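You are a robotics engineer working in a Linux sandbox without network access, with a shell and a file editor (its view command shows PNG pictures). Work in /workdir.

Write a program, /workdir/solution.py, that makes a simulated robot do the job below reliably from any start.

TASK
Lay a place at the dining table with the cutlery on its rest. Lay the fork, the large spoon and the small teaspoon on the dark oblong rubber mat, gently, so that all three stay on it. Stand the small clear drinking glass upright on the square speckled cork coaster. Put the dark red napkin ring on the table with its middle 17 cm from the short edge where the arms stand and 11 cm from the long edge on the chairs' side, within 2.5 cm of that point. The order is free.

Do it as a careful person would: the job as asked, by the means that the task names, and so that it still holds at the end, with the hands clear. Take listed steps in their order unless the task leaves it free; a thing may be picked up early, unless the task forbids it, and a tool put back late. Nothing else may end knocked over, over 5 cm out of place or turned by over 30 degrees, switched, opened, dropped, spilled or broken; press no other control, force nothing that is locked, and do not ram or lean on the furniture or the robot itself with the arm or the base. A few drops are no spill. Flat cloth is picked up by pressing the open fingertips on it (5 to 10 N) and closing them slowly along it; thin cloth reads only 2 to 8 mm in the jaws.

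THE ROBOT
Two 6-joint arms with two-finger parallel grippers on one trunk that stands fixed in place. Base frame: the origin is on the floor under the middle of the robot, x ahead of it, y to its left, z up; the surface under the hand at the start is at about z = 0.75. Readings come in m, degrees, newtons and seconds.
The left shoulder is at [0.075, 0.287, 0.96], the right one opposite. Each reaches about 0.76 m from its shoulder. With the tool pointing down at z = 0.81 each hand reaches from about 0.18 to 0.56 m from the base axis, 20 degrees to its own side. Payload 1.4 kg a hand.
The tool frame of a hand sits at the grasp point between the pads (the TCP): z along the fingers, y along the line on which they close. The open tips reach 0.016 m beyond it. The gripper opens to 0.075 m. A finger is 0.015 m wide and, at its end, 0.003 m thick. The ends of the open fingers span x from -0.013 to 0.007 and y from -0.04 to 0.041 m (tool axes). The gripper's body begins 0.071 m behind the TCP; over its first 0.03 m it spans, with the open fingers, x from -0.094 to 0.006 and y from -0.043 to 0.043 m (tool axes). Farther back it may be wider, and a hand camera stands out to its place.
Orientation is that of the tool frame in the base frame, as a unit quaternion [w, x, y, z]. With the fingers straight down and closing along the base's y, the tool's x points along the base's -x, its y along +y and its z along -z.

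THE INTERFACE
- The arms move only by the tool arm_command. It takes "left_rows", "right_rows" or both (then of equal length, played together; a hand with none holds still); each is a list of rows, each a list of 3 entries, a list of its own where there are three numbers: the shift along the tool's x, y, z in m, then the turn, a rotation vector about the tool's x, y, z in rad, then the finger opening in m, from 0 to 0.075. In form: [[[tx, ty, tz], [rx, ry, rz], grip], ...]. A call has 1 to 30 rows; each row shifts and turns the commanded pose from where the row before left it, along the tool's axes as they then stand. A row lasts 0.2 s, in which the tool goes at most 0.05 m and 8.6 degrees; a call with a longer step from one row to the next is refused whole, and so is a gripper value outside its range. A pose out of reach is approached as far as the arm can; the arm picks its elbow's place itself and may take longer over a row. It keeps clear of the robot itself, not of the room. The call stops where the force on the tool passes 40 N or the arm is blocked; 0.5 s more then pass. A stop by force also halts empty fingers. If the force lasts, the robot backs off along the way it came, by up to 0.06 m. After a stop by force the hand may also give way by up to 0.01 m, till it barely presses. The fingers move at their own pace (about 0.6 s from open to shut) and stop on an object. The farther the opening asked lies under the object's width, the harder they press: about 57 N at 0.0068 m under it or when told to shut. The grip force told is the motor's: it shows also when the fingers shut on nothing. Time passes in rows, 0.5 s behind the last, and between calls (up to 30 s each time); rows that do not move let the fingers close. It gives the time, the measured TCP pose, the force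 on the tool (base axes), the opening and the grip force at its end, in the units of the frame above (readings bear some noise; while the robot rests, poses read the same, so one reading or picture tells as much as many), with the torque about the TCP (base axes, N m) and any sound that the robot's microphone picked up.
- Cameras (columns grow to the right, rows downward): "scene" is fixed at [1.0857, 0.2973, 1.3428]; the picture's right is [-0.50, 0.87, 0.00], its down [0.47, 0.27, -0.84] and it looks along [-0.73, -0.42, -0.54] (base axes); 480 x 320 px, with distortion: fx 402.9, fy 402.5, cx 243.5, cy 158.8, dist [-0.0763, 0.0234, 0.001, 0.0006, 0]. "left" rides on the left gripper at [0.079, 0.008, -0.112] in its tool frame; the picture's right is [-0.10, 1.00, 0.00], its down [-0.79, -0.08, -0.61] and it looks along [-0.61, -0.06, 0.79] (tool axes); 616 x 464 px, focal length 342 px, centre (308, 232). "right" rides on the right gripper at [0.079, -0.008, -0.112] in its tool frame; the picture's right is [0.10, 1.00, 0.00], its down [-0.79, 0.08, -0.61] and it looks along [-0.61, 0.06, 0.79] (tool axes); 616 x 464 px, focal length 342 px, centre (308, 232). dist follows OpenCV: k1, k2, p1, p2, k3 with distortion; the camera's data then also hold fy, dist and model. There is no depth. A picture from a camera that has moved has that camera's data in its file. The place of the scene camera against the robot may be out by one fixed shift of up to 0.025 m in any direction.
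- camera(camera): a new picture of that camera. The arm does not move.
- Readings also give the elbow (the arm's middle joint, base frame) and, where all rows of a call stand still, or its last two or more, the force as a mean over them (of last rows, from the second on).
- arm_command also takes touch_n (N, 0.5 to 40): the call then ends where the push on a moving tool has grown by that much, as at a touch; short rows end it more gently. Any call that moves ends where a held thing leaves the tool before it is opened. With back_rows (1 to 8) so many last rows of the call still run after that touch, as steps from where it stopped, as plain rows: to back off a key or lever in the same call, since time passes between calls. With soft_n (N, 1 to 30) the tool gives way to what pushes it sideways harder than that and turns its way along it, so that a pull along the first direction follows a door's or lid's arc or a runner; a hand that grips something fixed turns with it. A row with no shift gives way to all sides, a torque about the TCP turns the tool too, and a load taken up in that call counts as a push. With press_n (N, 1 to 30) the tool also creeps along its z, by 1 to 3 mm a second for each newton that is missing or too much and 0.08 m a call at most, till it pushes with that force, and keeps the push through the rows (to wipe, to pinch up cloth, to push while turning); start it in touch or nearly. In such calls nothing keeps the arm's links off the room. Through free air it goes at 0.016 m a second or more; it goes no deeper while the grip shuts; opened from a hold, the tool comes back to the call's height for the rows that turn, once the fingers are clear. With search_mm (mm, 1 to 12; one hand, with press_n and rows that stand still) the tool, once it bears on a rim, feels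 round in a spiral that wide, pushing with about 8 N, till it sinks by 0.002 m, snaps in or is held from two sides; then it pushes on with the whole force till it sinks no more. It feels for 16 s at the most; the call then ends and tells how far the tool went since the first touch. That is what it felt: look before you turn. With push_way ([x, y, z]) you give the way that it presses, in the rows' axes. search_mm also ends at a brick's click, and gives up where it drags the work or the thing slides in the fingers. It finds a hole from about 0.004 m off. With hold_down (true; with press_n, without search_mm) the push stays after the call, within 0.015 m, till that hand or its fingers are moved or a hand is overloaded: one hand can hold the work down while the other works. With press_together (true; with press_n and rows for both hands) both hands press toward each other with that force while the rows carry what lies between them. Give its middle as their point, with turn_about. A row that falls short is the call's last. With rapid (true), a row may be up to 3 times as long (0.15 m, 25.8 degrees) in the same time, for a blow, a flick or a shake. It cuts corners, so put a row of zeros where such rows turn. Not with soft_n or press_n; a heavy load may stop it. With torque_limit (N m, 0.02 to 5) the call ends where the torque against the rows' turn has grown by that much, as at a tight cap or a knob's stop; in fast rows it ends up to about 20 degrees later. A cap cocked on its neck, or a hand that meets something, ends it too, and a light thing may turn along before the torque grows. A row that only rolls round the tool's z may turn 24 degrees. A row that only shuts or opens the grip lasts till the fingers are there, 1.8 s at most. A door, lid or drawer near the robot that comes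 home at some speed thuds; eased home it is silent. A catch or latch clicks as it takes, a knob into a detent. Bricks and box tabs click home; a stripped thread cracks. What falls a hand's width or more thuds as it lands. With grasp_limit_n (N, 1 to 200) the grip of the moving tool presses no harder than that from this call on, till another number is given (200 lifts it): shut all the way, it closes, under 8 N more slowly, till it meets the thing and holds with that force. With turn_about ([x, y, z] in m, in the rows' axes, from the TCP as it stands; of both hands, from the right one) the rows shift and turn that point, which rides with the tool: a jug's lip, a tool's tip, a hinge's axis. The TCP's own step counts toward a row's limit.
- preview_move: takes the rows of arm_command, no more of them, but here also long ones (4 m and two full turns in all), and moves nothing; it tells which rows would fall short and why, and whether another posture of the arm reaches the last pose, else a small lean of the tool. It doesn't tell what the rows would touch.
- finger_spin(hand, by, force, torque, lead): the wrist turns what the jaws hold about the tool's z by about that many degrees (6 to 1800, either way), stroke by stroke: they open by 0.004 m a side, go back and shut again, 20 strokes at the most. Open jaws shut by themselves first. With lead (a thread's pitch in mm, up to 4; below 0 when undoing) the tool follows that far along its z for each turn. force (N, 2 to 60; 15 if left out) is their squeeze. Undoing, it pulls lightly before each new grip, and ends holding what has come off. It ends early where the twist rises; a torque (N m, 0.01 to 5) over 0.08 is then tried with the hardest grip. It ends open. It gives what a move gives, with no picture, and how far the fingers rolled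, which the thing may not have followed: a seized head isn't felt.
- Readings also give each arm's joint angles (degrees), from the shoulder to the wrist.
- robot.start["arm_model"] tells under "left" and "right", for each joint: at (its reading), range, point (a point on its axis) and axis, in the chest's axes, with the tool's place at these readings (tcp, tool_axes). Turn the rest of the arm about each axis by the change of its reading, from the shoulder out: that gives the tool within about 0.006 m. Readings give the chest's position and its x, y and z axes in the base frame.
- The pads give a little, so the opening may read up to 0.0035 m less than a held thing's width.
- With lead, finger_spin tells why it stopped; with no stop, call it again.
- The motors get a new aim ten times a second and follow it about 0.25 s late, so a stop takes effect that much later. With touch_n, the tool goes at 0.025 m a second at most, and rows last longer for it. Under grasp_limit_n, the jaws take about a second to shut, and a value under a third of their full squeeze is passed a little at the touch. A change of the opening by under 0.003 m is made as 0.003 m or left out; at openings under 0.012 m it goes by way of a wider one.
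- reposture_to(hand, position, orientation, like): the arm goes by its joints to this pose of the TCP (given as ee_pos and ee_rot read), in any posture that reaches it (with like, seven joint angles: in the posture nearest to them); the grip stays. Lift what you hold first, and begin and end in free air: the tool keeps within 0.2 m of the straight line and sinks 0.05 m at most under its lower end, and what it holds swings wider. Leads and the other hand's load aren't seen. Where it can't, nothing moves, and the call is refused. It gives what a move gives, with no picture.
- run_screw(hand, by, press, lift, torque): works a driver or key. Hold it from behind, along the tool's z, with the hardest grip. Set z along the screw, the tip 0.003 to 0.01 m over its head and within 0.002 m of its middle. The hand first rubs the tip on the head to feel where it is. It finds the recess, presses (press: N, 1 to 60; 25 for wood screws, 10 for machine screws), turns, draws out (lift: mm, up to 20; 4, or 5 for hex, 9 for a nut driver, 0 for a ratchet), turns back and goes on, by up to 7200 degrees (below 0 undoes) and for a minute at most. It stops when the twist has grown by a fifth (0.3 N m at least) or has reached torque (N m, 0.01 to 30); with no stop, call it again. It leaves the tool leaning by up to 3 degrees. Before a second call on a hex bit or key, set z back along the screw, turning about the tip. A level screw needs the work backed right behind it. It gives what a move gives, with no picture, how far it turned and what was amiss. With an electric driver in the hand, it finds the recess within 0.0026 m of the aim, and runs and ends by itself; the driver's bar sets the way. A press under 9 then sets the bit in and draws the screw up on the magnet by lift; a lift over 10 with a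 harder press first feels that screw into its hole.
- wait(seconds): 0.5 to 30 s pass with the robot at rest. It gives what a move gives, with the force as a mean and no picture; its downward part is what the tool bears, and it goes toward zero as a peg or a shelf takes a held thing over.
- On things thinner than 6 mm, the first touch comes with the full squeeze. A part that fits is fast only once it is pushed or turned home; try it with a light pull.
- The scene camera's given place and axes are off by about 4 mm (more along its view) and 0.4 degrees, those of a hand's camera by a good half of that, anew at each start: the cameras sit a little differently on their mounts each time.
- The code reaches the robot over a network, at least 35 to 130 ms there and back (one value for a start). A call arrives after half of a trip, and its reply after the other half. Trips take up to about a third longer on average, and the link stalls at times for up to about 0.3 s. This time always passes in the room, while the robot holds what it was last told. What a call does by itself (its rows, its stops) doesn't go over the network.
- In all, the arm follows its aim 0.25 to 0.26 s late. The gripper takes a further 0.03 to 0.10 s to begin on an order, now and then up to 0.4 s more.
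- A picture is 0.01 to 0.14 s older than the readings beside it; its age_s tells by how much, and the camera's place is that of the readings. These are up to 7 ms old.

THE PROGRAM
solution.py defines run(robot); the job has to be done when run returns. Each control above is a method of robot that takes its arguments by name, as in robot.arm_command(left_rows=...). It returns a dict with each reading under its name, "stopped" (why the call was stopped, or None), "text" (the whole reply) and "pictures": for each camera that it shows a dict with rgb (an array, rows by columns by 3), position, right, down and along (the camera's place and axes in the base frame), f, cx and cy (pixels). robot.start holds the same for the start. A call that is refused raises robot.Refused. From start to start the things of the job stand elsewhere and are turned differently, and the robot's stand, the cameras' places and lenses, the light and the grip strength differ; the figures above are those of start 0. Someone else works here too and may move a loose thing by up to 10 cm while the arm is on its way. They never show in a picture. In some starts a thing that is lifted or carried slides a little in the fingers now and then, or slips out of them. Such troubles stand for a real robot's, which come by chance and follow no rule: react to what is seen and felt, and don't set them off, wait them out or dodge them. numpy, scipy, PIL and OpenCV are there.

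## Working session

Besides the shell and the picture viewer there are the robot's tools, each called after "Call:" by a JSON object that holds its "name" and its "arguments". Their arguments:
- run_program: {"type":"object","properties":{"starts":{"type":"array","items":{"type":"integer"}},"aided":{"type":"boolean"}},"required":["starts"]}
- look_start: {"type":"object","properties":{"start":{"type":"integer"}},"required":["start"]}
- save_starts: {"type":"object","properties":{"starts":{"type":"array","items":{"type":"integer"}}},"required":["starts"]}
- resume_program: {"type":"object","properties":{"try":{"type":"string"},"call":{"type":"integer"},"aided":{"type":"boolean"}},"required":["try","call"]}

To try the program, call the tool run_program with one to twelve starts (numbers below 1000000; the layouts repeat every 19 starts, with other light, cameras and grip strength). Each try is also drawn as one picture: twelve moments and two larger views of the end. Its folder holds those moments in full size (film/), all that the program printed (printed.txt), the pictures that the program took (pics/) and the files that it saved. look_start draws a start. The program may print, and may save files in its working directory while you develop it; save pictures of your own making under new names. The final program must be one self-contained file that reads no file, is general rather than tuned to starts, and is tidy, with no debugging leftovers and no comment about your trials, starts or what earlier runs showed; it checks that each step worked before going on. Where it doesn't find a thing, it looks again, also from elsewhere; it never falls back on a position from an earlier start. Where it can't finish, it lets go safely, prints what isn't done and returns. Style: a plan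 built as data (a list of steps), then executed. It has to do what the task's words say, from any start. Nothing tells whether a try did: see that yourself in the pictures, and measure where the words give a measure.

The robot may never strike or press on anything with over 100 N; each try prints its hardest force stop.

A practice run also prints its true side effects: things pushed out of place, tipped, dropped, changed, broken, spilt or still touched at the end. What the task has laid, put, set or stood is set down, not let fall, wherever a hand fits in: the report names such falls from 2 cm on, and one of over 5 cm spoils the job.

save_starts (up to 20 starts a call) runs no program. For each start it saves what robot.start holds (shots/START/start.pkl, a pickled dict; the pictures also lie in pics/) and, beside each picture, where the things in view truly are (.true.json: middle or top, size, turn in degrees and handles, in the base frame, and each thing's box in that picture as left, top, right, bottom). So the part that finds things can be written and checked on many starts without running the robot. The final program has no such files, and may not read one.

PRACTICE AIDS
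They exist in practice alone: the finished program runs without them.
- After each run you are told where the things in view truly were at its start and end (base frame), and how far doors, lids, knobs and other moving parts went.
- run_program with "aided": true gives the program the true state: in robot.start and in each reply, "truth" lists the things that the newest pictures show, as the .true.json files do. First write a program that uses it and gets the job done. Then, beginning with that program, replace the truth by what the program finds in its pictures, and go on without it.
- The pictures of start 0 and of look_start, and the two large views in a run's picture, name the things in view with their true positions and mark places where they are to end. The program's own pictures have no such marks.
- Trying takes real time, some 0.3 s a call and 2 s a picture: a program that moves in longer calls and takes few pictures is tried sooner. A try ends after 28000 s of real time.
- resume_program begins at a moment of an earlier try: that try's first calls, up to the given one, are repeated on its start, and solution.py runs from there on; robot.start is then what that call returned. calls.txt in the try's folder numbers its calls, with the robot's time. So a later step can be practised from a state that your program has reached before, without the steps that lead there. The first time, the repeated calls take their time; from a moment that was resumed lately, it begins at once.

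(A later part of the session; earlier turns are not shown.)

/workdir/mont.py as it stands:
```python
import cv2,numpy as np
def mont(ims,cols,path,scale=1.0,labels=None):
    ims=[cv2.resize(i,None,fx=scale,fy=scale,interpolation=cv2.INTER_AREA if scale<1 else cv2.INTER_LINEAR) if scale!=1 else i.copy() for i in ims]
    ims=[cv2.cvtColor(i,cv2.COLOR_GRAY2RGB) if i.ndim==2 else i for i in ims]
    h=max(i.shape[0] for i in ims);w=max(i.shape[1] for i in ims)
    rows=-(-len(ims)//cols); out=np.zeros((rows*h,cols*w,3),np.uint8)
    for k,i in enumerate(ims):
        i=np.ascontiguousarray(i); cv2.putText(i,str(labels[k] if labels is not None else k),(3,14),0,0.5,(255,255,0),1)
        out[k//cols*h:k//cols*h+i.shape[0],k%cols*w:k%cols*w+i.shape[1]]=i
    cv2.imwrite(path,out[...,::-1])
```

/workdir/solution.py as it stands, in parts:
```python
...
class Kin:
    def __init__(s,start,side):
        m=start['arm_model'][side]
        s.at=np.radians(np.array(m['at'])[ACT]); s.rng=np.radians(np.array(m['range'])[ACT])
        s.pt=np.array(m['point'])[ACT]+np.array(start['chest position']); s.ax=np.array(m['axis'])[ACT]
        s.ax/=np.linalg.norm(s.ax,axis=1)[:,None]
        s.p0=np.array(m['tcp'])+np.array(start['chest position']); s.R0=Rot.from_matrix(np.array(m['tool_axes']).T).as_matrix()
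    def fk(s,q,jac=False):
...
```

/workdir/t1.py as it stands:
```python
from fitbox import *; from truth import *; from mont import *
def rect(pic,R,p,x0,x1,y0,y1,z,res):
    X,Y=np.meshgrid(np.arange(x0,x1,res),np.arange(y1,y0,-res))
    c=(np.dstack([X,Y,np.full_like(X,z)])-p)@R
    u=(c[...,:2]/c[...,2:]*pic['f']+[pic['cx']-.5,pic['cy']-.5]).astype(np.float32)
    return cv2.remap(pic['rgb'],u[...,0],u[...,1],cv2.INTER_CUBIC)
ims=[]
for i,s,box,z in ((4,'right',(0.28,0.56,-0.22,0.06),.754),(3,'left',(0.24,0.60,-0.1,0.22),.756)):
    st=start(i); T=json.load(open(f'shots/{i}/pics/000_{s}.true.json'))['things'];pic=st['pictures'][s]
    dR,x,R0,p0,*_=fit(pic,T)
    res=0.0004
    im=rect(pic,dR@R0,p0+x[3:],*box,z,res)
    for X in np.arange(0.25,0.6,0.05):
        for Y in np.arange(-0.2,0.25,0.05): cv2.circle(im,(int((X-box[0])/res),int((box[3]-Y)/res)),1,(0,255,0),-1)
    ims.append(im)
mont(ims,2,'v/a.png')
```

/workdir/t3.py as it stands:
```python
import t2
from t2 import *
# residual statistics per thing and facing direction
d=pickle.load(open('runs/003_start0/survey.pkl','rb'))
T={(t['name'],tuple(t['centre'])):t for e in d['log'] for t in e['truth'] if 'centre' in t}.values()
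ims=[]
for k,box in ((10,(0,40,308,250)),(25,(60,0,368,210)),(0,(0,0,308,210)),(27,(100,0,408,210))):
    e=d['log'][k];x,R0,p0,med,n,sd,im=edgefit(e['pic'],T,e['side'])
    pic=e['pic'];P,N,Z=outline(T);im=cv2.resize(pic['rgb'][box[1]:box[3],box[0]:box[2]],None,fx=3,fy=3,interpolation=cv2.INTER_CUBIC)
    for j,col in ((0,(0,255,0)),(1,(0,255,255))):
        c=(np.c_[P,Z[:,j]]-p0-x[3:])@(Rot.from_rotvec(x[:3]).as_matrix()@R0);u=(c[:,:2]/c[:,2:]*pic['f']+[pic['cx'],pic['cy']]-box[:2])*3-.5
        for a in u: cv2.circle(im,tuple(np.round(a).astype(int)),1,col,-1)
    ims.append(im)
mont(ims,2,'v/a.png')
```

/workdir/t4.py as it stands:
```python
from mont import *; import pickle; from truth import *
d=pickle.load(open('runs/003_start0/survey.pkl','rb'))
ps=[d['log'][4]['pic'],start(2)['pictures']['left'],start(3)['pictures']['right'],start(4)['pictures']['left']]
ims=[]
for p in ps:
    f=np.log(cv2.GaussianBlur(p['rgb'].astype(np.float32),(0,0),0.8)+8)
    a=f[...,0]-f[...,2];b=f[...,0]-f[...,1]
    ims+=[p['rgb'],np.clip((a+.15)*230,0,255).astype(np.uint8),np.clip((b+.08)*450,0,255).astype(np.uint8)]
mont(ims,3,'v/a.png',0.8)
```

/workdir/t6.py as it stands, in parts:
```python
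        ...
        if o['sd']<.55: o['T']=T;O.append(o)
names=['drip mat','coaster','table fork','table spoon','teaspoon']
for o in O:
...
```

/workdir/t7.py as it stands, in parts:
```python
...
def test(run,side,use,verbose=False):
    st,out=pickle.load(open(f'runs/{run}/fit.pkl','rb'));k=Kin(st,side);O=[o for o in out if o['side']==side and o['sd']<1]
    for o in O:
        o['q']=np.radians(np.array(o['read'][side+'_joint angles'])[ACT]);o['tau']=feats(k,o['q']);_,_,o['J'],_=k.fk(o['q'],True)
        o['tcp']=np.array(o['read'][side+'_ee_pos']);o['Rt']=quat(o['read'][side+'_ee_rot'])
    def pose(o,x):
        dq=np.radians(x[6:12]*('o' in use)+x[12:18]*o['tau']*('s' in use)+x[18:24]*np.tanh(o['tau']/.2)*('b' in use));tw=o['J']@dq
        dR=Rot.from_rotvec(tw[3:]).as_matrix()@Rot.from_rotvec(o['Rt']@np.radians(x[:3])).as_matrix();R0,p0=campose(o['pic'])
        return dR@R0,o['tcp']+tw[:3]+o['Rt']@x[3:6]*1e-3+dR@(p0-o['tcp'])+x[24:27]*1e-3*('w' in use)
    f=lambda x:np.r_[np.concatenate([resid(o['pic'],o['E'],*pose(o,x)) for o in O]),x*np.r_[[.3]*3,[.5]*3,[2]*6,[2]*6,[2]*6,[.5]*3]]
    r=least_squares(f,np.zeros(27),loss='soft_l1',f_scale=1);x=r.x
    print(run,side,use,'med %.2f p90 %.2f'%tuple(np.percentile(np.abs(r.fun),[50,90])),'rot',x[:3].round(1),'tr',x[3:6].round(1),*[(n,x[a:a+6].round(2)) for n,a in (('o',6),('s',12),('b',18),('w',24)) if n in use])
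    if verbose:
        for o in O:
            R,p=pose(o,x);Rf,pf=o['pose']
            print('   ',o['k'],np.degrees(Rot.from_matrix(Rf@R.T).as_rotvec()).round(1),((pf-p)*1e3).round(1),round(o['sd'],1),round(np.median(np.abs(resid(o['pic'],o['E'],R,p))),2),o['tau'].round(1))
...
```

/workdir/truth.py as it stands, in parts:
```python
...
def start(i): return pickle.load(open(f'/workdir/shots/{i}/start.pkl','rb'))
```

View /workdir/v/a.png

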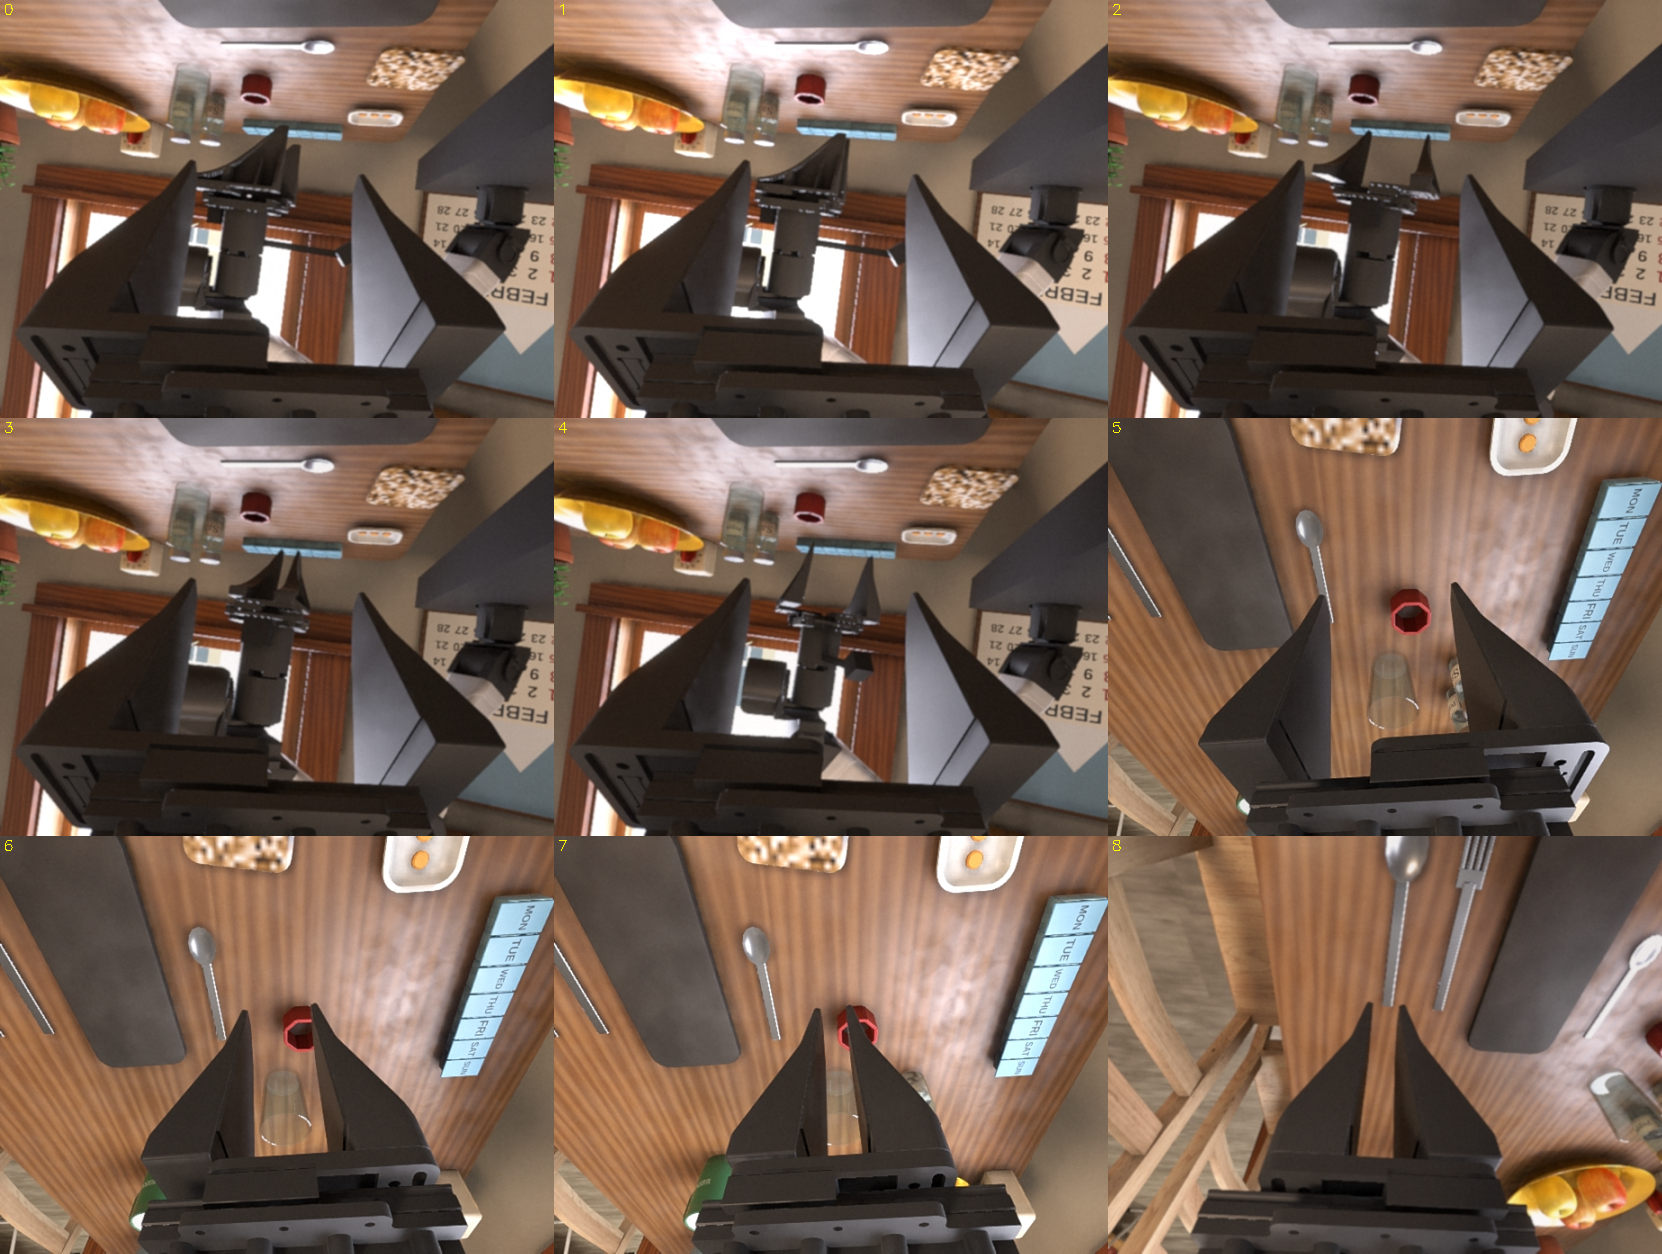

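```bash
cd /workdir
mkdir -p src old; mv t1.py t3.py t4.py t6.py t7.py old/
cat > src/a_head.py <<'E'
"""Lay a place: cutlery on the mat, the glass on the coaster, the napkin ring at its spot.

The hands first survey the table. The outlines in these pictures give both the places of the things
and the error of each arm's readings. Then every step of PLAN is done, looked at, and redone if need be.
"""
from dataclasses import dataclass, field

import cv2
import numpy as np
from scipy import ndimage
from scipy.spatial.transform import Rotation

TABLE_Z = 0.75
UP = np.array([0.0, 0.0, 1.0])
FULL_OPENING = 0.075
TIP = np.array([0.004, 0.0, 0.016])       # the fingertips in the tool frame


class Trouble(Exception):
    """A move or a check did not come out as it should."""


# ---------------------------------------------------------------- poses (4 x 4, single or stacked)

def turn(rotvec):
    rotvec = np.asarray(rotvec, float)
    return Rotation.from_rotvec(rotvec.reshape(-1, 3)).as_matrix().reshape(rotvec.shape + (3,))


def rotvec(axes):
    return Rotation.from_matrix(axes.reshape(-1, 3, 3)).as_rotvec().reshape(axes.shape[:-1])


def pose(position, axes):
    position = np.asarray(position, float)
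    result = np.zeros(np.broadcast_shapes(position.shape[:-1], axes.shape[:-2]) + (4, 4))
    result[..., :3, :3], result[..., :3, 3], result[..., 3, 3] = axes, position, 1
    return result


def hand_axes(yaw, tilt):
    """Fingers down, then leaning forward by tilt about their closing line, then turned by yaw."""
    return turn(np.multiply.outer(yaw, UP)) @ turn(np.multiply.outer(np.pi - tilt, [0, 1, 0]))


def shifted(frame, shift):
    return pose(frame[..., :3, 3] + shift, frame[..., :3, :3])


def twisted(frame, twist):
    """The pose shifted by twist[:3] and turned in place by twist[3:], both in base axes."""
    return pose(frame[..., :3, 3] + twist[..., :3], turn(twist[..., 3:]) @ frame[..., :3, :3])


def twist_between(start, end):
    spin = rotvec(end[..., :3, :3] @ np.swapaxes(start[..., :3, :3], -1, -2))
    return np.concatenate([end[..., :3, 3] - start[..., :3, 3], spin], -1)


def transform(frame, points):
    return points @ np.swapaxes(frame[..., :3, :3], -1, -2) + frame[..., None, :3, 3]


def line(start, end, step=0.01):
    """Poses from start (left out) to end, at most step metres and 4 degrees a centimetre apart."""
    twist = twist_between(start, end)
    length = max(np.linalg.norm(twist[:3]), np.degrees(np.linalg.norm(twist[3:])) / 400)
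    count = max(1, int(np.ceil(length / step)))
    return twisted(start, np.outer(np.arange(1, count + 1) / count, twist))


def heading(angle):
    return np.stack([np.cos(angle), np.sin(angle), np.zeros_like(angle)], -1)


def wrap(angle, period=2 * np.pi):
    return (angle + period / 2) % period - period / 2


def unit(vectors):
    return vectors / np.maximum(np.linalg.norm(vectors, axis=-1, keepdims=True), 1e-12)


# ---------------------------------------------------------------- the hand's shape

FINGER_SECTIONS = [(0.016, -0.004, 0.003), (-0.005, -0.015, 0.007), (-0.030, -0.038, 0.013),
                   (-0.060, -0.088, 0.025), (-0.082, -0.094, 0.025)]      # tool z, far x, thickness
PALM = [(-0.094, 0.008), (-0.050, 0.050), (-0.105, -0.071)]
WRIST = [(-0.076, -0.012), (-0.032, 0.032), (-0.200, -0.105)]
CAMERA = [(0.066, 0.108), (-0.028, 0.028), (-0.145, -0.103)]


def box_points(spans, count=2):
    return np.stack(np.meshgrid(*[np.linspace(*span, count) for span in spans]), -1).reshape(-1, 3)


def finger_sections(opening):
    """The corners of both fingers' cross-sections in the tool frame: [finger, section, corner, xyz]."""
    return np.array([[[(x, sign * (opening / 2 + y), z) for x in (far, 0.008) for y in (0, thickness)]
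                      for z, far, thickness in FINGER_SECTIONS] for sign in (-1, 1)])
E
cat > src/b_kin.py <<'E'


# ---------------------------------------------------------------- kinematics

class Chain:
    """One arm's joints, and the error between the pose that is read and the true one."""

    ERROR_SPREAD = np.r_[np.radians([0.7, 1, 1, 2, 2, 2]), [0.003] * 3, np.radians([2.5] * 3)]

    def __init__(self, start, side):
        model = start["arm_model"][side]
        chest = pose(start["chest position"], np.array(start["chest axes"]).T)
        self.real = [i for i, axis in enumerate(model["axis"]) if any(axis)]
        self.rest = np.radians(model["at"])[self.real]
        self.limits = np.radians(model["range"])[self.real]
        self.points = transform(chest, np.array(model["point"])[self.real])
        self.axes = unit(np.array(model["axis"])[self.real] @ chest[:3, :3].T)
        self.tool = chest @ pose(model["tcp"], turn(rotvec(np.array(model["tool_axes"]).T)))
        self.error = np.zeros(12)       # joint offsets, then a shift and a turn in the tool's axes

    def forward(self, joints):
        """The tool's pose and its Jacobian."""
        link = np.broadcast_to(np.eye(4), joints.shape[:-1] + (4, 4))
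        axes, points = [], []
        for i, (axis, point) in enumerate(zip(self.axes, self.points)):
            axes.append(link[..., :3, :3] @ axis)
            points.append(link[..., :3, :3] @ point + link[..., :3, 3])
            spin = turn(np.multiply.outer(joints[..., i] - self.rest[i], axis))
            link = link @ pose(point - spin @ point, spin)
        tool, axes, points = link @ self.tool, np.stack(axes, -2), np.stack(points, -2)
        jacobian = np.concatenate([np.cross(axes, tool[..., None, :3, 3] - points), axes], -1)
        return tool, np.swapaxes(jacobian, -1, -2)

    def inverse(self, tools):
        """Joint angles for these poses, and how far (rad) they stay from their ends; below 0 if out of reach."""
        wrist = transform(tools, np.linalg.inv(self.tool)[None, :3] @ np.r_[self.points[5], 1])[..., 0, :]
        bearing = [np.arctan2(p[..., 1] - self.points[0, 1], p[..., 0] - self.points[0, 0])
                   for p in (wrist, self.points[5])]
        joints = np.zeros(tools.shape[:-2] + (6,)) + np.radians([0, 25, 95, 45, 90, 0])
        joints[..., 0] = self.rest[0] + (bearing[0] - bearing[1]) * self.axes[0, 2]
        scale = np.array([1, 1, 1, 0.2, 0.2, 0.2])
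        for _ in range(18):
            reached, jacobian = self.forward(joints)
            miss, jacobian = twist_between(reached, tools) * scale, jacobian * scale[:, None]
            if np.abs(miss).max() < 1e-4:
                break
            flipped = np.swapaxes(jacobian, -1, -2)
            step = np.linalg.solve(flipped @ jacobian + 2e-5 * np.eye(6), flipped @ miss[..., None])[..., 0]
            joints = joints + step / np.maximum(1, np.abs(step).max(-1, keepdims=True) / 0.5)
            joints[..., 2] = np.maximum(joints[..., 2], np.radians(20))
        slack = np.minimum(joints - self.limits[:, 0], self.limits[:, 1] - joints).min(-1)
        slack = np.minimum(slack, (joints[..., 2] - np.radians(24)) / 2)
        return joints, np.where(np.abs(miss).max(-1) < 1e-3, slack, -1.0)

    def error_effect(self, joints):
        """The matrix that turns self.error into a twist of the tool."""
        tool, jacobian = self.forward(joints)
        mount = np.zeros_like(jacobian)
        mount[..., :3, :3] = mount[..., 3:, 3:] = tool[..., :3, :3]
        return np.concatenate([jacobian, mount], -1)

    def true_pose(self, read, joints):
        return twisted(read, self.error_effect(joints) @ self.error)

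    def solve(self, tools):
        """For true poses: the poses that have to be read there, the joint angles and their slack."""
        joints, slack = self.inverse(tools)
        for _ in range(2):
            read = twisted(tools, -self.error_effect(joints) @ self.error)
            joints, slack = self.inverse(read)
        return read, joints, slack


def read_state(reply, side, chain):
    """The tool's pose and the joint angles in a reply."""
    axes = Rotation.from_quat(np.roll(reply[side + "_ee_rot"], -1)).as_matrix()
    return pose(reply[side + "_ee_pos"], axes), np.radians(reply[side + "_joint angles"])[chain.real]
E
cat > src/c_view.py <<'E'


# ---------------------------------------------------------------- pictures

class View:
    """A picture from a hand's camera, as four channels: redness, brightness, blueness, yellowness."""

    WOBBLE_SPREAD = np.r_[[0.0007] * 3, np.radians([0.25] * 3)]

    def __init__(self, picture, chain, read, joints, opening):
        self.chain, self.read, self.effect = chain, read, chain.error_effect(joints)
        self.wobble = np.zeros(6)       # what the arm's steady error leaves unexplained in this picture
        axes = np.array([picture["right"], picture["down"], picture["along"]]).T
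        self.mount = np.linalg.inv(read) @ pose(picture["position"], turn(rotvec(axes)))
        self.focal, self.centre = picture["f"], np.array([picture["cx"], picture["cy"]]) - 0.5
        self.update()
        red, green, blue = cv2.split(np.log(cv2.GaussianBlur(picture["rgb"].astype(np.float32), (0, 0), 0.8) + 8))
        self.channels = np.dstack([red - green, green, blue, green - blue])
        self.channels[self.hand_mask(opening)] = np.nan

    def update(self):
        self.tool = twisted(self.read, self.effect @ self.chain.error + self.wobble)
        self.camera = self.tool @ self.mount
        self.eye = self.camera[:3, 3]

    def project(self, points):
        """Pixels and depths of points in the base frame."""
        local = (points - self.eye) @ self.camera[:3, :3]
        depth = np.maximum(local[..., 2:], 1e-3)
        return local[..., :2] / depth * self.focal + self.centre, depth[..., 0]

    def hand_mask(self, opening):
        mask = np.zeros(self.channels.shape[:2], np.uint8)
        parts = [box_points(PALM)] + [finger[i:i + 2].reshape(-1, 3) for finger in finger_sections(opening)
                                      for i in range(len(finger) - 1)]
        for part in parts:
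            pixels, _ = self.project(transform(self.tool, part))
            cv2.fillConvexPoly(mask, cv2.convexHull(np.int32(pixels)), 1)
        return cv2.dilate(mask, cv2.getStructuringElement(cv2.MORPH_ELLIPSE, (15, 15))) > 0

    def cue(self, weights):
        return self.channels @ np.float32(weights)


def sample(image, pixels):
    """The image at these pixels (at least two leading axes); NaN outside it."""
    grid = np.clip(pixels, -10, 1e4).astype(np.float32).reshape(-1, pixels.shape[-2], 2)
    values = cv2.remap(image, grid, None, cv2.INTER_LINEAR, borderValue=(np.nan,) * 4)
    return values.reshape(pixels.shape[:-1] + image.shape[2:])


def ground_grid(low, high, step, z=0.0):
    xs, ys = np.meshgrid(np.arange(low[0], high[0], step), np.arange(low[1], high[1], step), indexing="ij")
    return np.dstack([xs, ys, np.full_like(xs, z)])


# ---------------------------------------------------------------- the things and their outlines

def rounded_rectangle(length, width, radius):
    angles = np.linspace(0, np.pi / 2, 6) + np.arange(4)[:, None] * np.pi / 2
    centres = np.array([[1, 1], [-1, 1], [-1, -1], [1, -1]]) * [length / 2 - radius, width / 2 - radius]
    return (centres[:, None] + radius * heading(angles)[..., :2]).reshape(-1, 2)


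def spoon_outline(length, handle, bowl_length, bowl_width):
    neck = np.pi - np.arcsin(handle / bowl_width)
    bowl = heading(np.linspace(-neck, neck, 20))[:, :2] * [bowl_length / 2, bowl_width / 2]
    return np.vstack([[[-length / 2, handle / 2], [-length / 2, -handle / 2]], bowl + [(length - bowl_length) / 2, 0]])


def fork_outline(length, handle, head_length, head_width):
    neck = length / 2 - head_length
    side = np.array([[-length / 2, -handle / 2], [neck, -handle / 2], [neck, -head_width / 2],
                     [length / 2, -head_width / 2]])
    return np.vstack([side, side[::-1] * [1, -1]])


@dataclass(eq=False)
class Thing:
    """Something on the table. Its cue (weights on a view's channels) rises by about 1 at its outline, outward."""

    name: str
    height: float
    cue: tuple
    place: np.ndarray = None        # x, y and yaw; None while it is not known
    floor: float = TABLE_Z


@dataclass(eq=False)
class Flat(Thing):
    """A flat thing with a counterclockwise outline."""

    corners: np.ndarray = None
    edge: tuple = (0.0, 0.0)        # heights of the outline where it faces the camera, and where not
    yaws: np.ndarray = field(default_factory=lambda: np.arange(-180, 180, 3))
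    closed: bool = True

    def __post_init__(self):
        corners = np.vstack([self.corners, self.corners[:1]]) if self.closed else self.corners
        sides = np.diff(corners, axis=0)
        ends = np.r_[0, np.cumsum(np.linalg.norm(sides, axis=1))]
        along = (np.arange(120) + 0.5) / 120 * ends[-1]
        side = np.searchsorted(ends, along) - 1
        self.tangents = np.c_[unit(sides)[side], np.zeros(120)]
        self.points = np.c_[corners[side], np.zeros(120)] + self.tangents * (along - ends[side])[:, None]
        self.weights = np.ones(120)

    def frame(self):
        return pose([*self.place[:2], self.floor], turn(self.place[2] * UP))

    def outline(self, eye):
        """Points of the outline as seen from eye, and its tangents there."""
        frame = self.frame()
        points, tangents = transform(frame, self.points), self.tangents @ frame[:3, :3].T
        facing = np.sum(np.cross(tangents, UP) * (eye - points), -1) > 0
        return points + np.outer(np.where(facing, *self.edge), UP), tangents

    def footprint(self):
        return transform(self.frame(), np.c_[self.corners, np.zeros(len(self.corners))])

    def response(self, views, low, high, blur):
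        """How well the outline fits on a grid of places: the grid, the fit and the best yaw."""
        step = max(0.002, blur * 0.7)
        reach = int(np.abs(np.linalg.norm(self.points, axis=1)).max() / step) + 2
        grid = ground_grid(low, high, step, self.floor + self.edge[1])
        slopes, total = np.zeros(grid.shape[:2] + (2,)), np.full(grid.shape[:2], 1e-6)
        for view in views:
            pixels, depth = view.project(grid)
            top = ndimage.gaussian_filter(sample(view.cue(self.cue), pixels), blur / step * 0.6, truncate=2.5)
            slope = np.dstack(np.gradient(top)) * 2.5 * blur / step
            weight = np.isfinite(slope).all(-1) / np.maximum(depth, 0.25) ** 2
            slope = np.nan_to_num(slope / np.sqrt(0.25 + np.sum(slope ** 2, -1, keepdims=True)))
            slopes, total = slopes + slope * weight[..., None], total + weight
        slopes = np.float32(slopes / total[..., None])
        best, best_yaw = np.full(total.shape, -1.0), np.zeros(total.shape)
        for yaw in np.radians(self.yaws):
            spin = turn(yaw * UP)
            cells = np.round((self.points @ spin.T)[:, :2] / step).astype(int)
            first = np.minimum(cells.min(0), 0)
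            normals = np.cross(self.tangents @ spin.T, UP) * self.weights[:, None] / self.weights.sum()
            kernel = np.zeros((*(np.maximum(cells.max(0), 0) - first + 1), 2), np.float32)
            np.add.at(kernel, tuple((cells - first).T), normals[:, :2])
            fit = sum(cv2.filter2D(slopes[..., i], -1, kernel[..., i], anchor=(-int(first[1]), -int(first[0])),
                                   borderType=cv2.BORDER_CONSTANT) for i in range(2))
            best_yaw[fit > best] = yaw
            best = np.maximum(best, fit)
        return grid, best, best_yaw


@dataclass(eq=False)
class Cutlery(Flat):
    handle: float = 0.0             # width of the handle
    balance: float = 0.0            # where it is gripped, from its middle toward its head

    def __post_init__(self):
        super().__post_init__()
        plain = (np.abs(self.tangents[:, 0]) > 0.999) & (np.abs(self.points[:, 1]) < self.handle * 0.51)
        self.weights = np.where(plain, 1.0, 2.0)


@dataclass(eq=False)
class Round(Thing):
    """An upright thing with a round, perhaps tapering wall."""

    radii: tuple = (0.0, 0.0)       # at its foot and at its top
    weights = np.ones(48)

    def outline(self, eye, centres=None):
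        """Points of the silhouette as seen from eye, and its tangents there."""
        centres = np.array([*self.place[:2], self.floor]) if centres is None else centres
        offset, taper = eye - centres, (self.radii[1] - self.radii[0]) / self.height
        bearing = np.arctan2(offset[..., 1:2], offset[..., :1])
        distance = np.linalg.norm(offset[..., :2], axis=-1, keepdims=True)
        half = np.arccos(np.clip((self.radii[0] + taper * offset[..., 2:]) / (distance + 1e-9), 0, 1))
        share, ones = (np.arange(12) + 0.5) / 12, np.ones(12)
        angles = bearing + np.concatenate([half * (2 * share - 1), half * ones,
                                           half + (2 * np.pi - 2 * half) * share, -half * ones], -1)
        heights = np.r_[0 * ones, share, ones, share[::-1]][:, None] * self.height
        outward, rising = heading(angles), np.repeat([0, 1, 0, -1], 12)[:, None]
        points = centres[..., None, :] + outward * (self.radii[0] + taper * heights) + heights * UP
        return points, np.where(rising == 0, np.cross(UP, outward), rising * (UP + taper * outward))

    def footprint(self):
        return np.r_[self.place[:2], self.floor] + max(self.radii) * heading(np.arange(16) * np.pi / 8)

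    def response(self, views, low, high, blur):
        grid = ground_grid(low, high, 0.005, self.floor)
        total, count = np.zeros(grid.shape[:2]), np.zeros(grid.shape[:2])
        for view in views:
            pixels, normals, scale = project_outline(view, *self.outline(view.eye, grid))
            cue, across = cv2.blur(view.cue(self.cue), (3, 3)), normals * scale[..., None] * 0.004
            rise = sample(cue, pixels + across) - sample(cue, pixels - across)
            total += np.nansum(np.clip(rise, -0.7, 0.7), -1) / 0.7
            count += np.isfinite(rise).sum(-1)
        return grid, total / np.maximum(count, len(self.weights)), np.zeros(total.shape)


def project_outline(view, points, tangents):
    """An outline's pixels, its outward normals in the picture, and the pixels per metre there."""
    pixels, depth = view.project(points)
    along = unit(view.project(points + 1e-3 * tangents)[0] - pixels)
    return pixels, along[..., ::-1] * [-1, 1], view.focal / depth


def make_things():
    metal = (3.0, 0, -0.9, 0)
    things = [
        Flat("table", 0.0, (-5.0, 0, 0, 0), corners=np.array([[0, 0.5], [0, 0], [0.4, 0]]), edge=(-0.025, 0),
             yaws=np.arange(-16, 17, 2), closed=False),
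        Flat("mat", 0.012, (3.0, 0.6, 0, 0), corners=rounded_rectangle(0.2475, 0.108, 0.02), edge=(0.0034, 0.0096),
             yaws=np.arange(-90, 90, 3)),
        Flat("coaster", 0.006, (0, -2.5, 0, 0), corners=rounded_rectangle(0.09, 0.09, 0.012), edge=(0.003, 0.0045),
             yaws=np.arange(-45, 45, 5)),
        Cutlery("spoon", 0.007, metal, corners=spoon_outline(0.185, 0.012, 0.052, 0.036), edge=(0.002, 0.0035),
                handle=0.012, balance=0.018),
        Cutlery("fork", 0.004, metal, corners=fork_outline(0.185, 0.012, 0.052, 0.024), edge=(0.001, 0.0026),
                handle=0.012, balance=0.0),
        Cutlery("teaspoon", 0.005, metal, corners=spoon_outline(0.135, 0.010, 0.038, 0.026), edge=(0.002, 0.003),
                handle=0.010, balance=0.010),
        Round("ring", 0.03, (-2.0, 0, 0, 0), radii=(0.0228, 0.0228)),
        Round("glass", 0.085, (8.0, 0, 0, 0), radii=(0.024, 0.0295)),
    ]
    return {thing.name: thing for thing in things}


# ---------------------------------------------------------------- fitting outlines to pictures

def find_edges(thing, view, reach):
    """For each point of the outline the strongest edge within reach (m) of it."""
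    points, tangents = thing.outline(view.eye)
    pixels, normals, scale = project_outline(view, points, tangents)
    span = np.clip(reach * scale, 2.5, 60)[:, None]
    offsets = np.linspace(-1, 1, 41) * span
    half_step = normals[:, None] * np.maximum(1.5, span / 10)[..., None]
    cue, spots = view.cue(thing.cue), pixels[:, None] + normals[:, None] * offsets[..., None]
    rise = sample(cue, spots + half_step) - sample(cue, spots - half_step)
    seen = np.isfinite(rise[:, 20])
    best = np.argmax(np.nan_to_num(rise) * np.exp(-0.4 * (offsets / span) ** 2), 1)
    index = np.arange(len(points))
    strength = np.where(seen, np.nan_to_num(rise[index, best]), 0)
    return dict(points=points, normals=normals, scale=scale, miss=offsets[index, best], seen=seen,
                strength=np.clip(strength / 0.35 - 0.3, 0, 1))


def agreement(thing, views):
    """The share of the visible outline that lies on edges, and the share that is visible at all."""
    hits = count = 0.0
    seen = np.zeros(len(thing.weights), bool)
    for view in views:
        edges = find_edges(thing, view, 0.004)
        near = np.abs(edges["miss"]) < np.maximum(1.8, 0.0022 * edges["scale"])
        hits += np.sum(thing.weights * edges["strength"] * near)
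        count += np.sum(thing.weights * edges["seen"])
        seen |= edges["seen"]
    return hits / max(count, 1), np.average(seen, weights=thing.weights)


def fit(things, views, reaches, calibrate=False):
    """Move the outlines onto the edges; with calibrate, find the arms' errors along with them."""
    chains = list({view.chain: None for view in views}) if calibrate else []
    blocks = [(thing, np.array([0.02, 0.02, 0.2]), None) for thing in things]
    blocks += [(chain, Chain.ERROR_SPREAD, "error") for chain in chains]
    blocks += [(view, View.WOBBLE_SPREAD, "wobble") for view in views if calibrate]
    ends = np.cumsum([len(spread) for _, spread, _ in blocks])
    columns = {owner: slice(end - len(spread), end) for (owner, spread, _), end in zip(blocks, ends)}
    prior = np.concatenate([spread for _, spread, _ in blocks]) ** -2.0
    for reach in reaches:
        rows, misses, weights, softness = [], [], [], []
        for view in views:
            for thing in things:
                edges = find_edges(thing, view, reach)
                used = edges["strength"] > 0
                points, normals, scale = edges["points"][used], edges["normals"][used], edges["scale"][used]
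                slant = np.sum(normals * (view.project(points)[0] - view.centre), 1) / view.focal
                pull = scale[:, None] * np.c_[normals, -slant] @ view.camera[:3, :3].T
                row = np.zeros((len(points), ends[-1]))
                row[:, columns[thing]] = np.c_[pull[:, :2], np.cross(points - [*thing.place[:2], 0], pull)[:, 2]]
                if isinstance(thing, Round):
                    row[:, columns[thing].stop - 1] = 0
                if calibrate:
                    row[:, columns[view]] = -np.c_[pull, np.cross(points - view.tool[:3, 3], pull)]
                    row[:, columns[view.chain]] = row[:, columns[view]] @ view.effect
                rows.append(row)
                misses.append(edges["miss"][used])
                weights.append(edges["strength"][used] / 2.5 ** 2)
                softness.append(np.maximum(0.8, 0.3 * reach * scale))
        rows, misses, weights, softness = map(np.concatenate, (rows, misses, weights, softness))
        values = np.concatenate([getattr(owner, name) if name else np.zeros(3) for owner, _, name in blocks])
        step = np.zeros(ends[-1])
        for _ in range(4):
            weighted = rows.T * weights / (1 + ((misses - rows @ step) / softness) ** 2)
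            step = np.linalg.solve(weighted @ rows + np.diag(prior), weighted @ misses - prior * values)
        for owner, _, name in blocks:
            setattr(owner, name or "place", getattr(owner, name or "place") + step[columns[owner]])
        for view in views:
            view.update()


def candidates(thing, views, low, high, blur=0.003, count=5):
    """The places where the outline fits best, best first."""
    grid, response, yaws = thing.response(views, low, high, blur)
    peaks = np.argwhere(response == ndimage.maximum_filter(response, 7))
    peaks = sorted(map(tuple, peaks), key=lambda peak: -response[peak])[:count]
    return [np.array([*grid[peak][:2], yaws[peak]]) for peak in peaks]
E
cat > build.py <<'E'
import glob,sys
extra=sys.argv[1:]
open('/workdir/core.py' if not extra else '/workdir/solution.py','w').write(''.join(open(f).read() for f in sorted(glob.glob('/workdir/src/*.py'))+[e for e in extra if e!='final']))
E
python3 build.py; cat > t8.py <<'E'
from core import *; import pickle,time; from mont import *
d=pickle.load(open('runs/004_start8/survey.pkl','rb'));ch={s:Chain(d['start'],s) for s in ('left','right')}
def mkview(e,ch):
    s=e['side'];return View(e['pic'],ch[s],*read_state(e['read'],s,ch[s]),e['read'][s+'_grip_width'])
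ims=[]
for k in (5,6,9,10,13,14):
    e=d['log'][k];v=mkview(e,ch);im=e['pic']['rgb'].copy();m=np.isnan(v.channels[...,0]).astype(np.uint8)
    cv2.drawContours(im,cv2.findContours(m,cv2.RETR_LIST,cv2.CHAIN_APPROX_NONE)[0],-1,(0,255,0),1);ims.append(im)
mont(ims,3,'v/a.png',0.8)
rng=np.random.default_rng(0)
for s,c in ch.items():
    q=rng.uniform(np.radians([-40,-20,30,-40,40,-115]),np.radians([70,80,170,85,140,115]),(1500,6));T,_=c.forward(q);T=T[(T[:,2,3]>.75)&(T[:,0,3]>.15)&(T[:,2,2]<-.4)]
    t=time.time();q2,sl=c.inverse(T);print(len(T),(sl>0).mean(),time.time()-t)
E
python3 t8.py
```

```text
555 1.0 0.02025628089904785
560 1.0 0.020565032958984375
```

View /workdir/v/a.png

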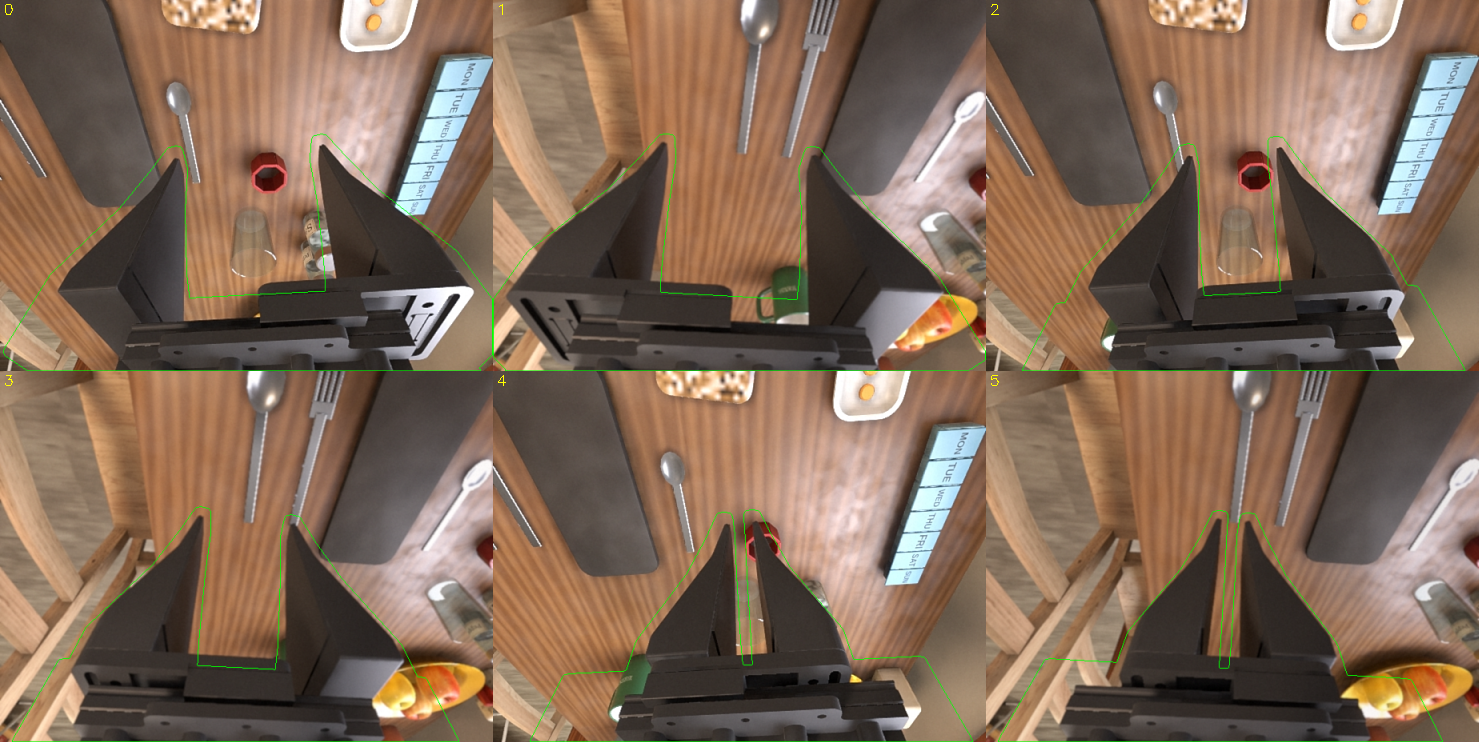

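```bash
cd /workdir; sed -i 's/PALM = .*/PALM = [(-0.094, 0.008), (-0.050, 0.050), (-0.105, -0.064)]/; s/(-0.005, -0.015, 0.007), (-0.030, -0.038, 0.013)/(-0.005, -0.015, 0.008), (-0.030, -0.038, 0.015)/' src/a_head.py
cat > src/e_arm.py <<'E'


# ---------------------------------------------------------------- an arm

class Arm:
    """Moves one hand along true poses and takes pictures with its camera."""

    def __init__(self, robot, side):
        self.robot, self.side, self.chain = robot, side, Chain(robot.start, side)
        self.note(robot.start)
        self.aim, self.grip = self.read, FULL_OPENING
        self.load = None

    def note(self, reply):
        self.read, self.joints = read_state(reply, self.side, self.chain)
        self.opening = reply[self.side + "_grip_width"]

    @property
    def tool(self):
        return self.chain.true_pose(self.read, self.joints)

    def rows(self, reads):
        steps = np.linalg.inv(np.concatenate([self.aim[None], reads[:-1]])) @ reads
        return [[step[:3, 3].tolist(), rotvec(step[:3, :3]).tolist(), self.grip] for step in steps]

    def play(self, reads, **options):
        """Send the hand through these poses (as read). Returns why it stopped early, or None."""
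        for first in range(0, len(reads), 30):
            part = reads[first:first + 30]
            reply = self.robot.arm_command(**{self.side + "_rows": self.rows(part)}, **options)
            self.note(reply)
            stopped = reply["stopped"] or next((key for key in reply if "out of reach" in key), None)
            self.aim = self.read if stopped else part[-1]
            if stopped:
                return stopped
        return None

    def set_grip(self, opening, **options):
        self.grip = float(opening)
        return self.play(np.array([self.aim] * 2), **options)

    def look(self):
        self.note(self.robot.wait(seconds=0.5))
        picture = self.robot.camera(camera=self.side)["pictures"][self.side]
        return View(picture, self.chain, self.read, self.joints, self.opening)
E
cat > rec.py <<'E'


import pickle
class Recorder:
    def __init__(s,robot): s.r=robot; s.start=robot.start; s.Refused=robot.Refused; s.log=[]
    def __getattr__(s,name):
        def call(**k):
            try: r=getattr(s.r,name)(**k)
            except s.Refused as e: s.log.append((name,k,str(e))); raise
            s.log.append((name,k,r)); return r
        return call
    def save(s): pickle.dump((s.start,s.log),open('rec.pkl','wb'))
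E
cat > x_survey.py <<'E'
SURVEY = {"left": [(0.24,0.16,1.00,0,0),(0.30,0.29,0.99,-45,0),(0.46,0.27,0.96,-35,10),(0.43,0.10,0.94,-25,30),(0.39,0.03,0.94,10,0),(0.33,0.12,0.89,-70,0),(0.26,0.30,0.99,-10,0)],
          "right": [(0.24,-0.18,1.00,0,0),(0.38,-0.12,0.96,-30,0),(0.31,-0.04,0.89,-10,0),(0.37,-0.13,0.93,35,25),(0.28,-0.27,0.99,40,0)]}
def run(robot):
    robot=Recorder(robot)
    arms={s:Arm(robot,s) for s in ('left','right')}
    def go(a,x,y,z,yaw,tilt):
        T=pose([x,y,z],hand_axes(np.radians(yaw),np.radians(tilt)))
        q,sl=a.chain.inverse(T)
        if sl<0: print('unreachable',x,y,z); return
        q0,_=a.chain.inverse(a.aim); n=len(line(a.aim,T,0.022))+1
        path=a.chain.forward(q0+(q-q0)*np.linspace(0,1,n+1)[1:,None])[0]
        r=a.play(path)
        if r: print(r,x,y,z)
    arms['right'].grip=arms['left'].grip=0.004
    go(arms['right'],*SURVEY['right'][-1])
    for s in ('left','right'):
        for p in SURVEY[s]: go(arms[s],*p); arms[s].look()
    robot.save()
E
python3 build.py rec.py x_survey.py
```

```text
(no output)
```

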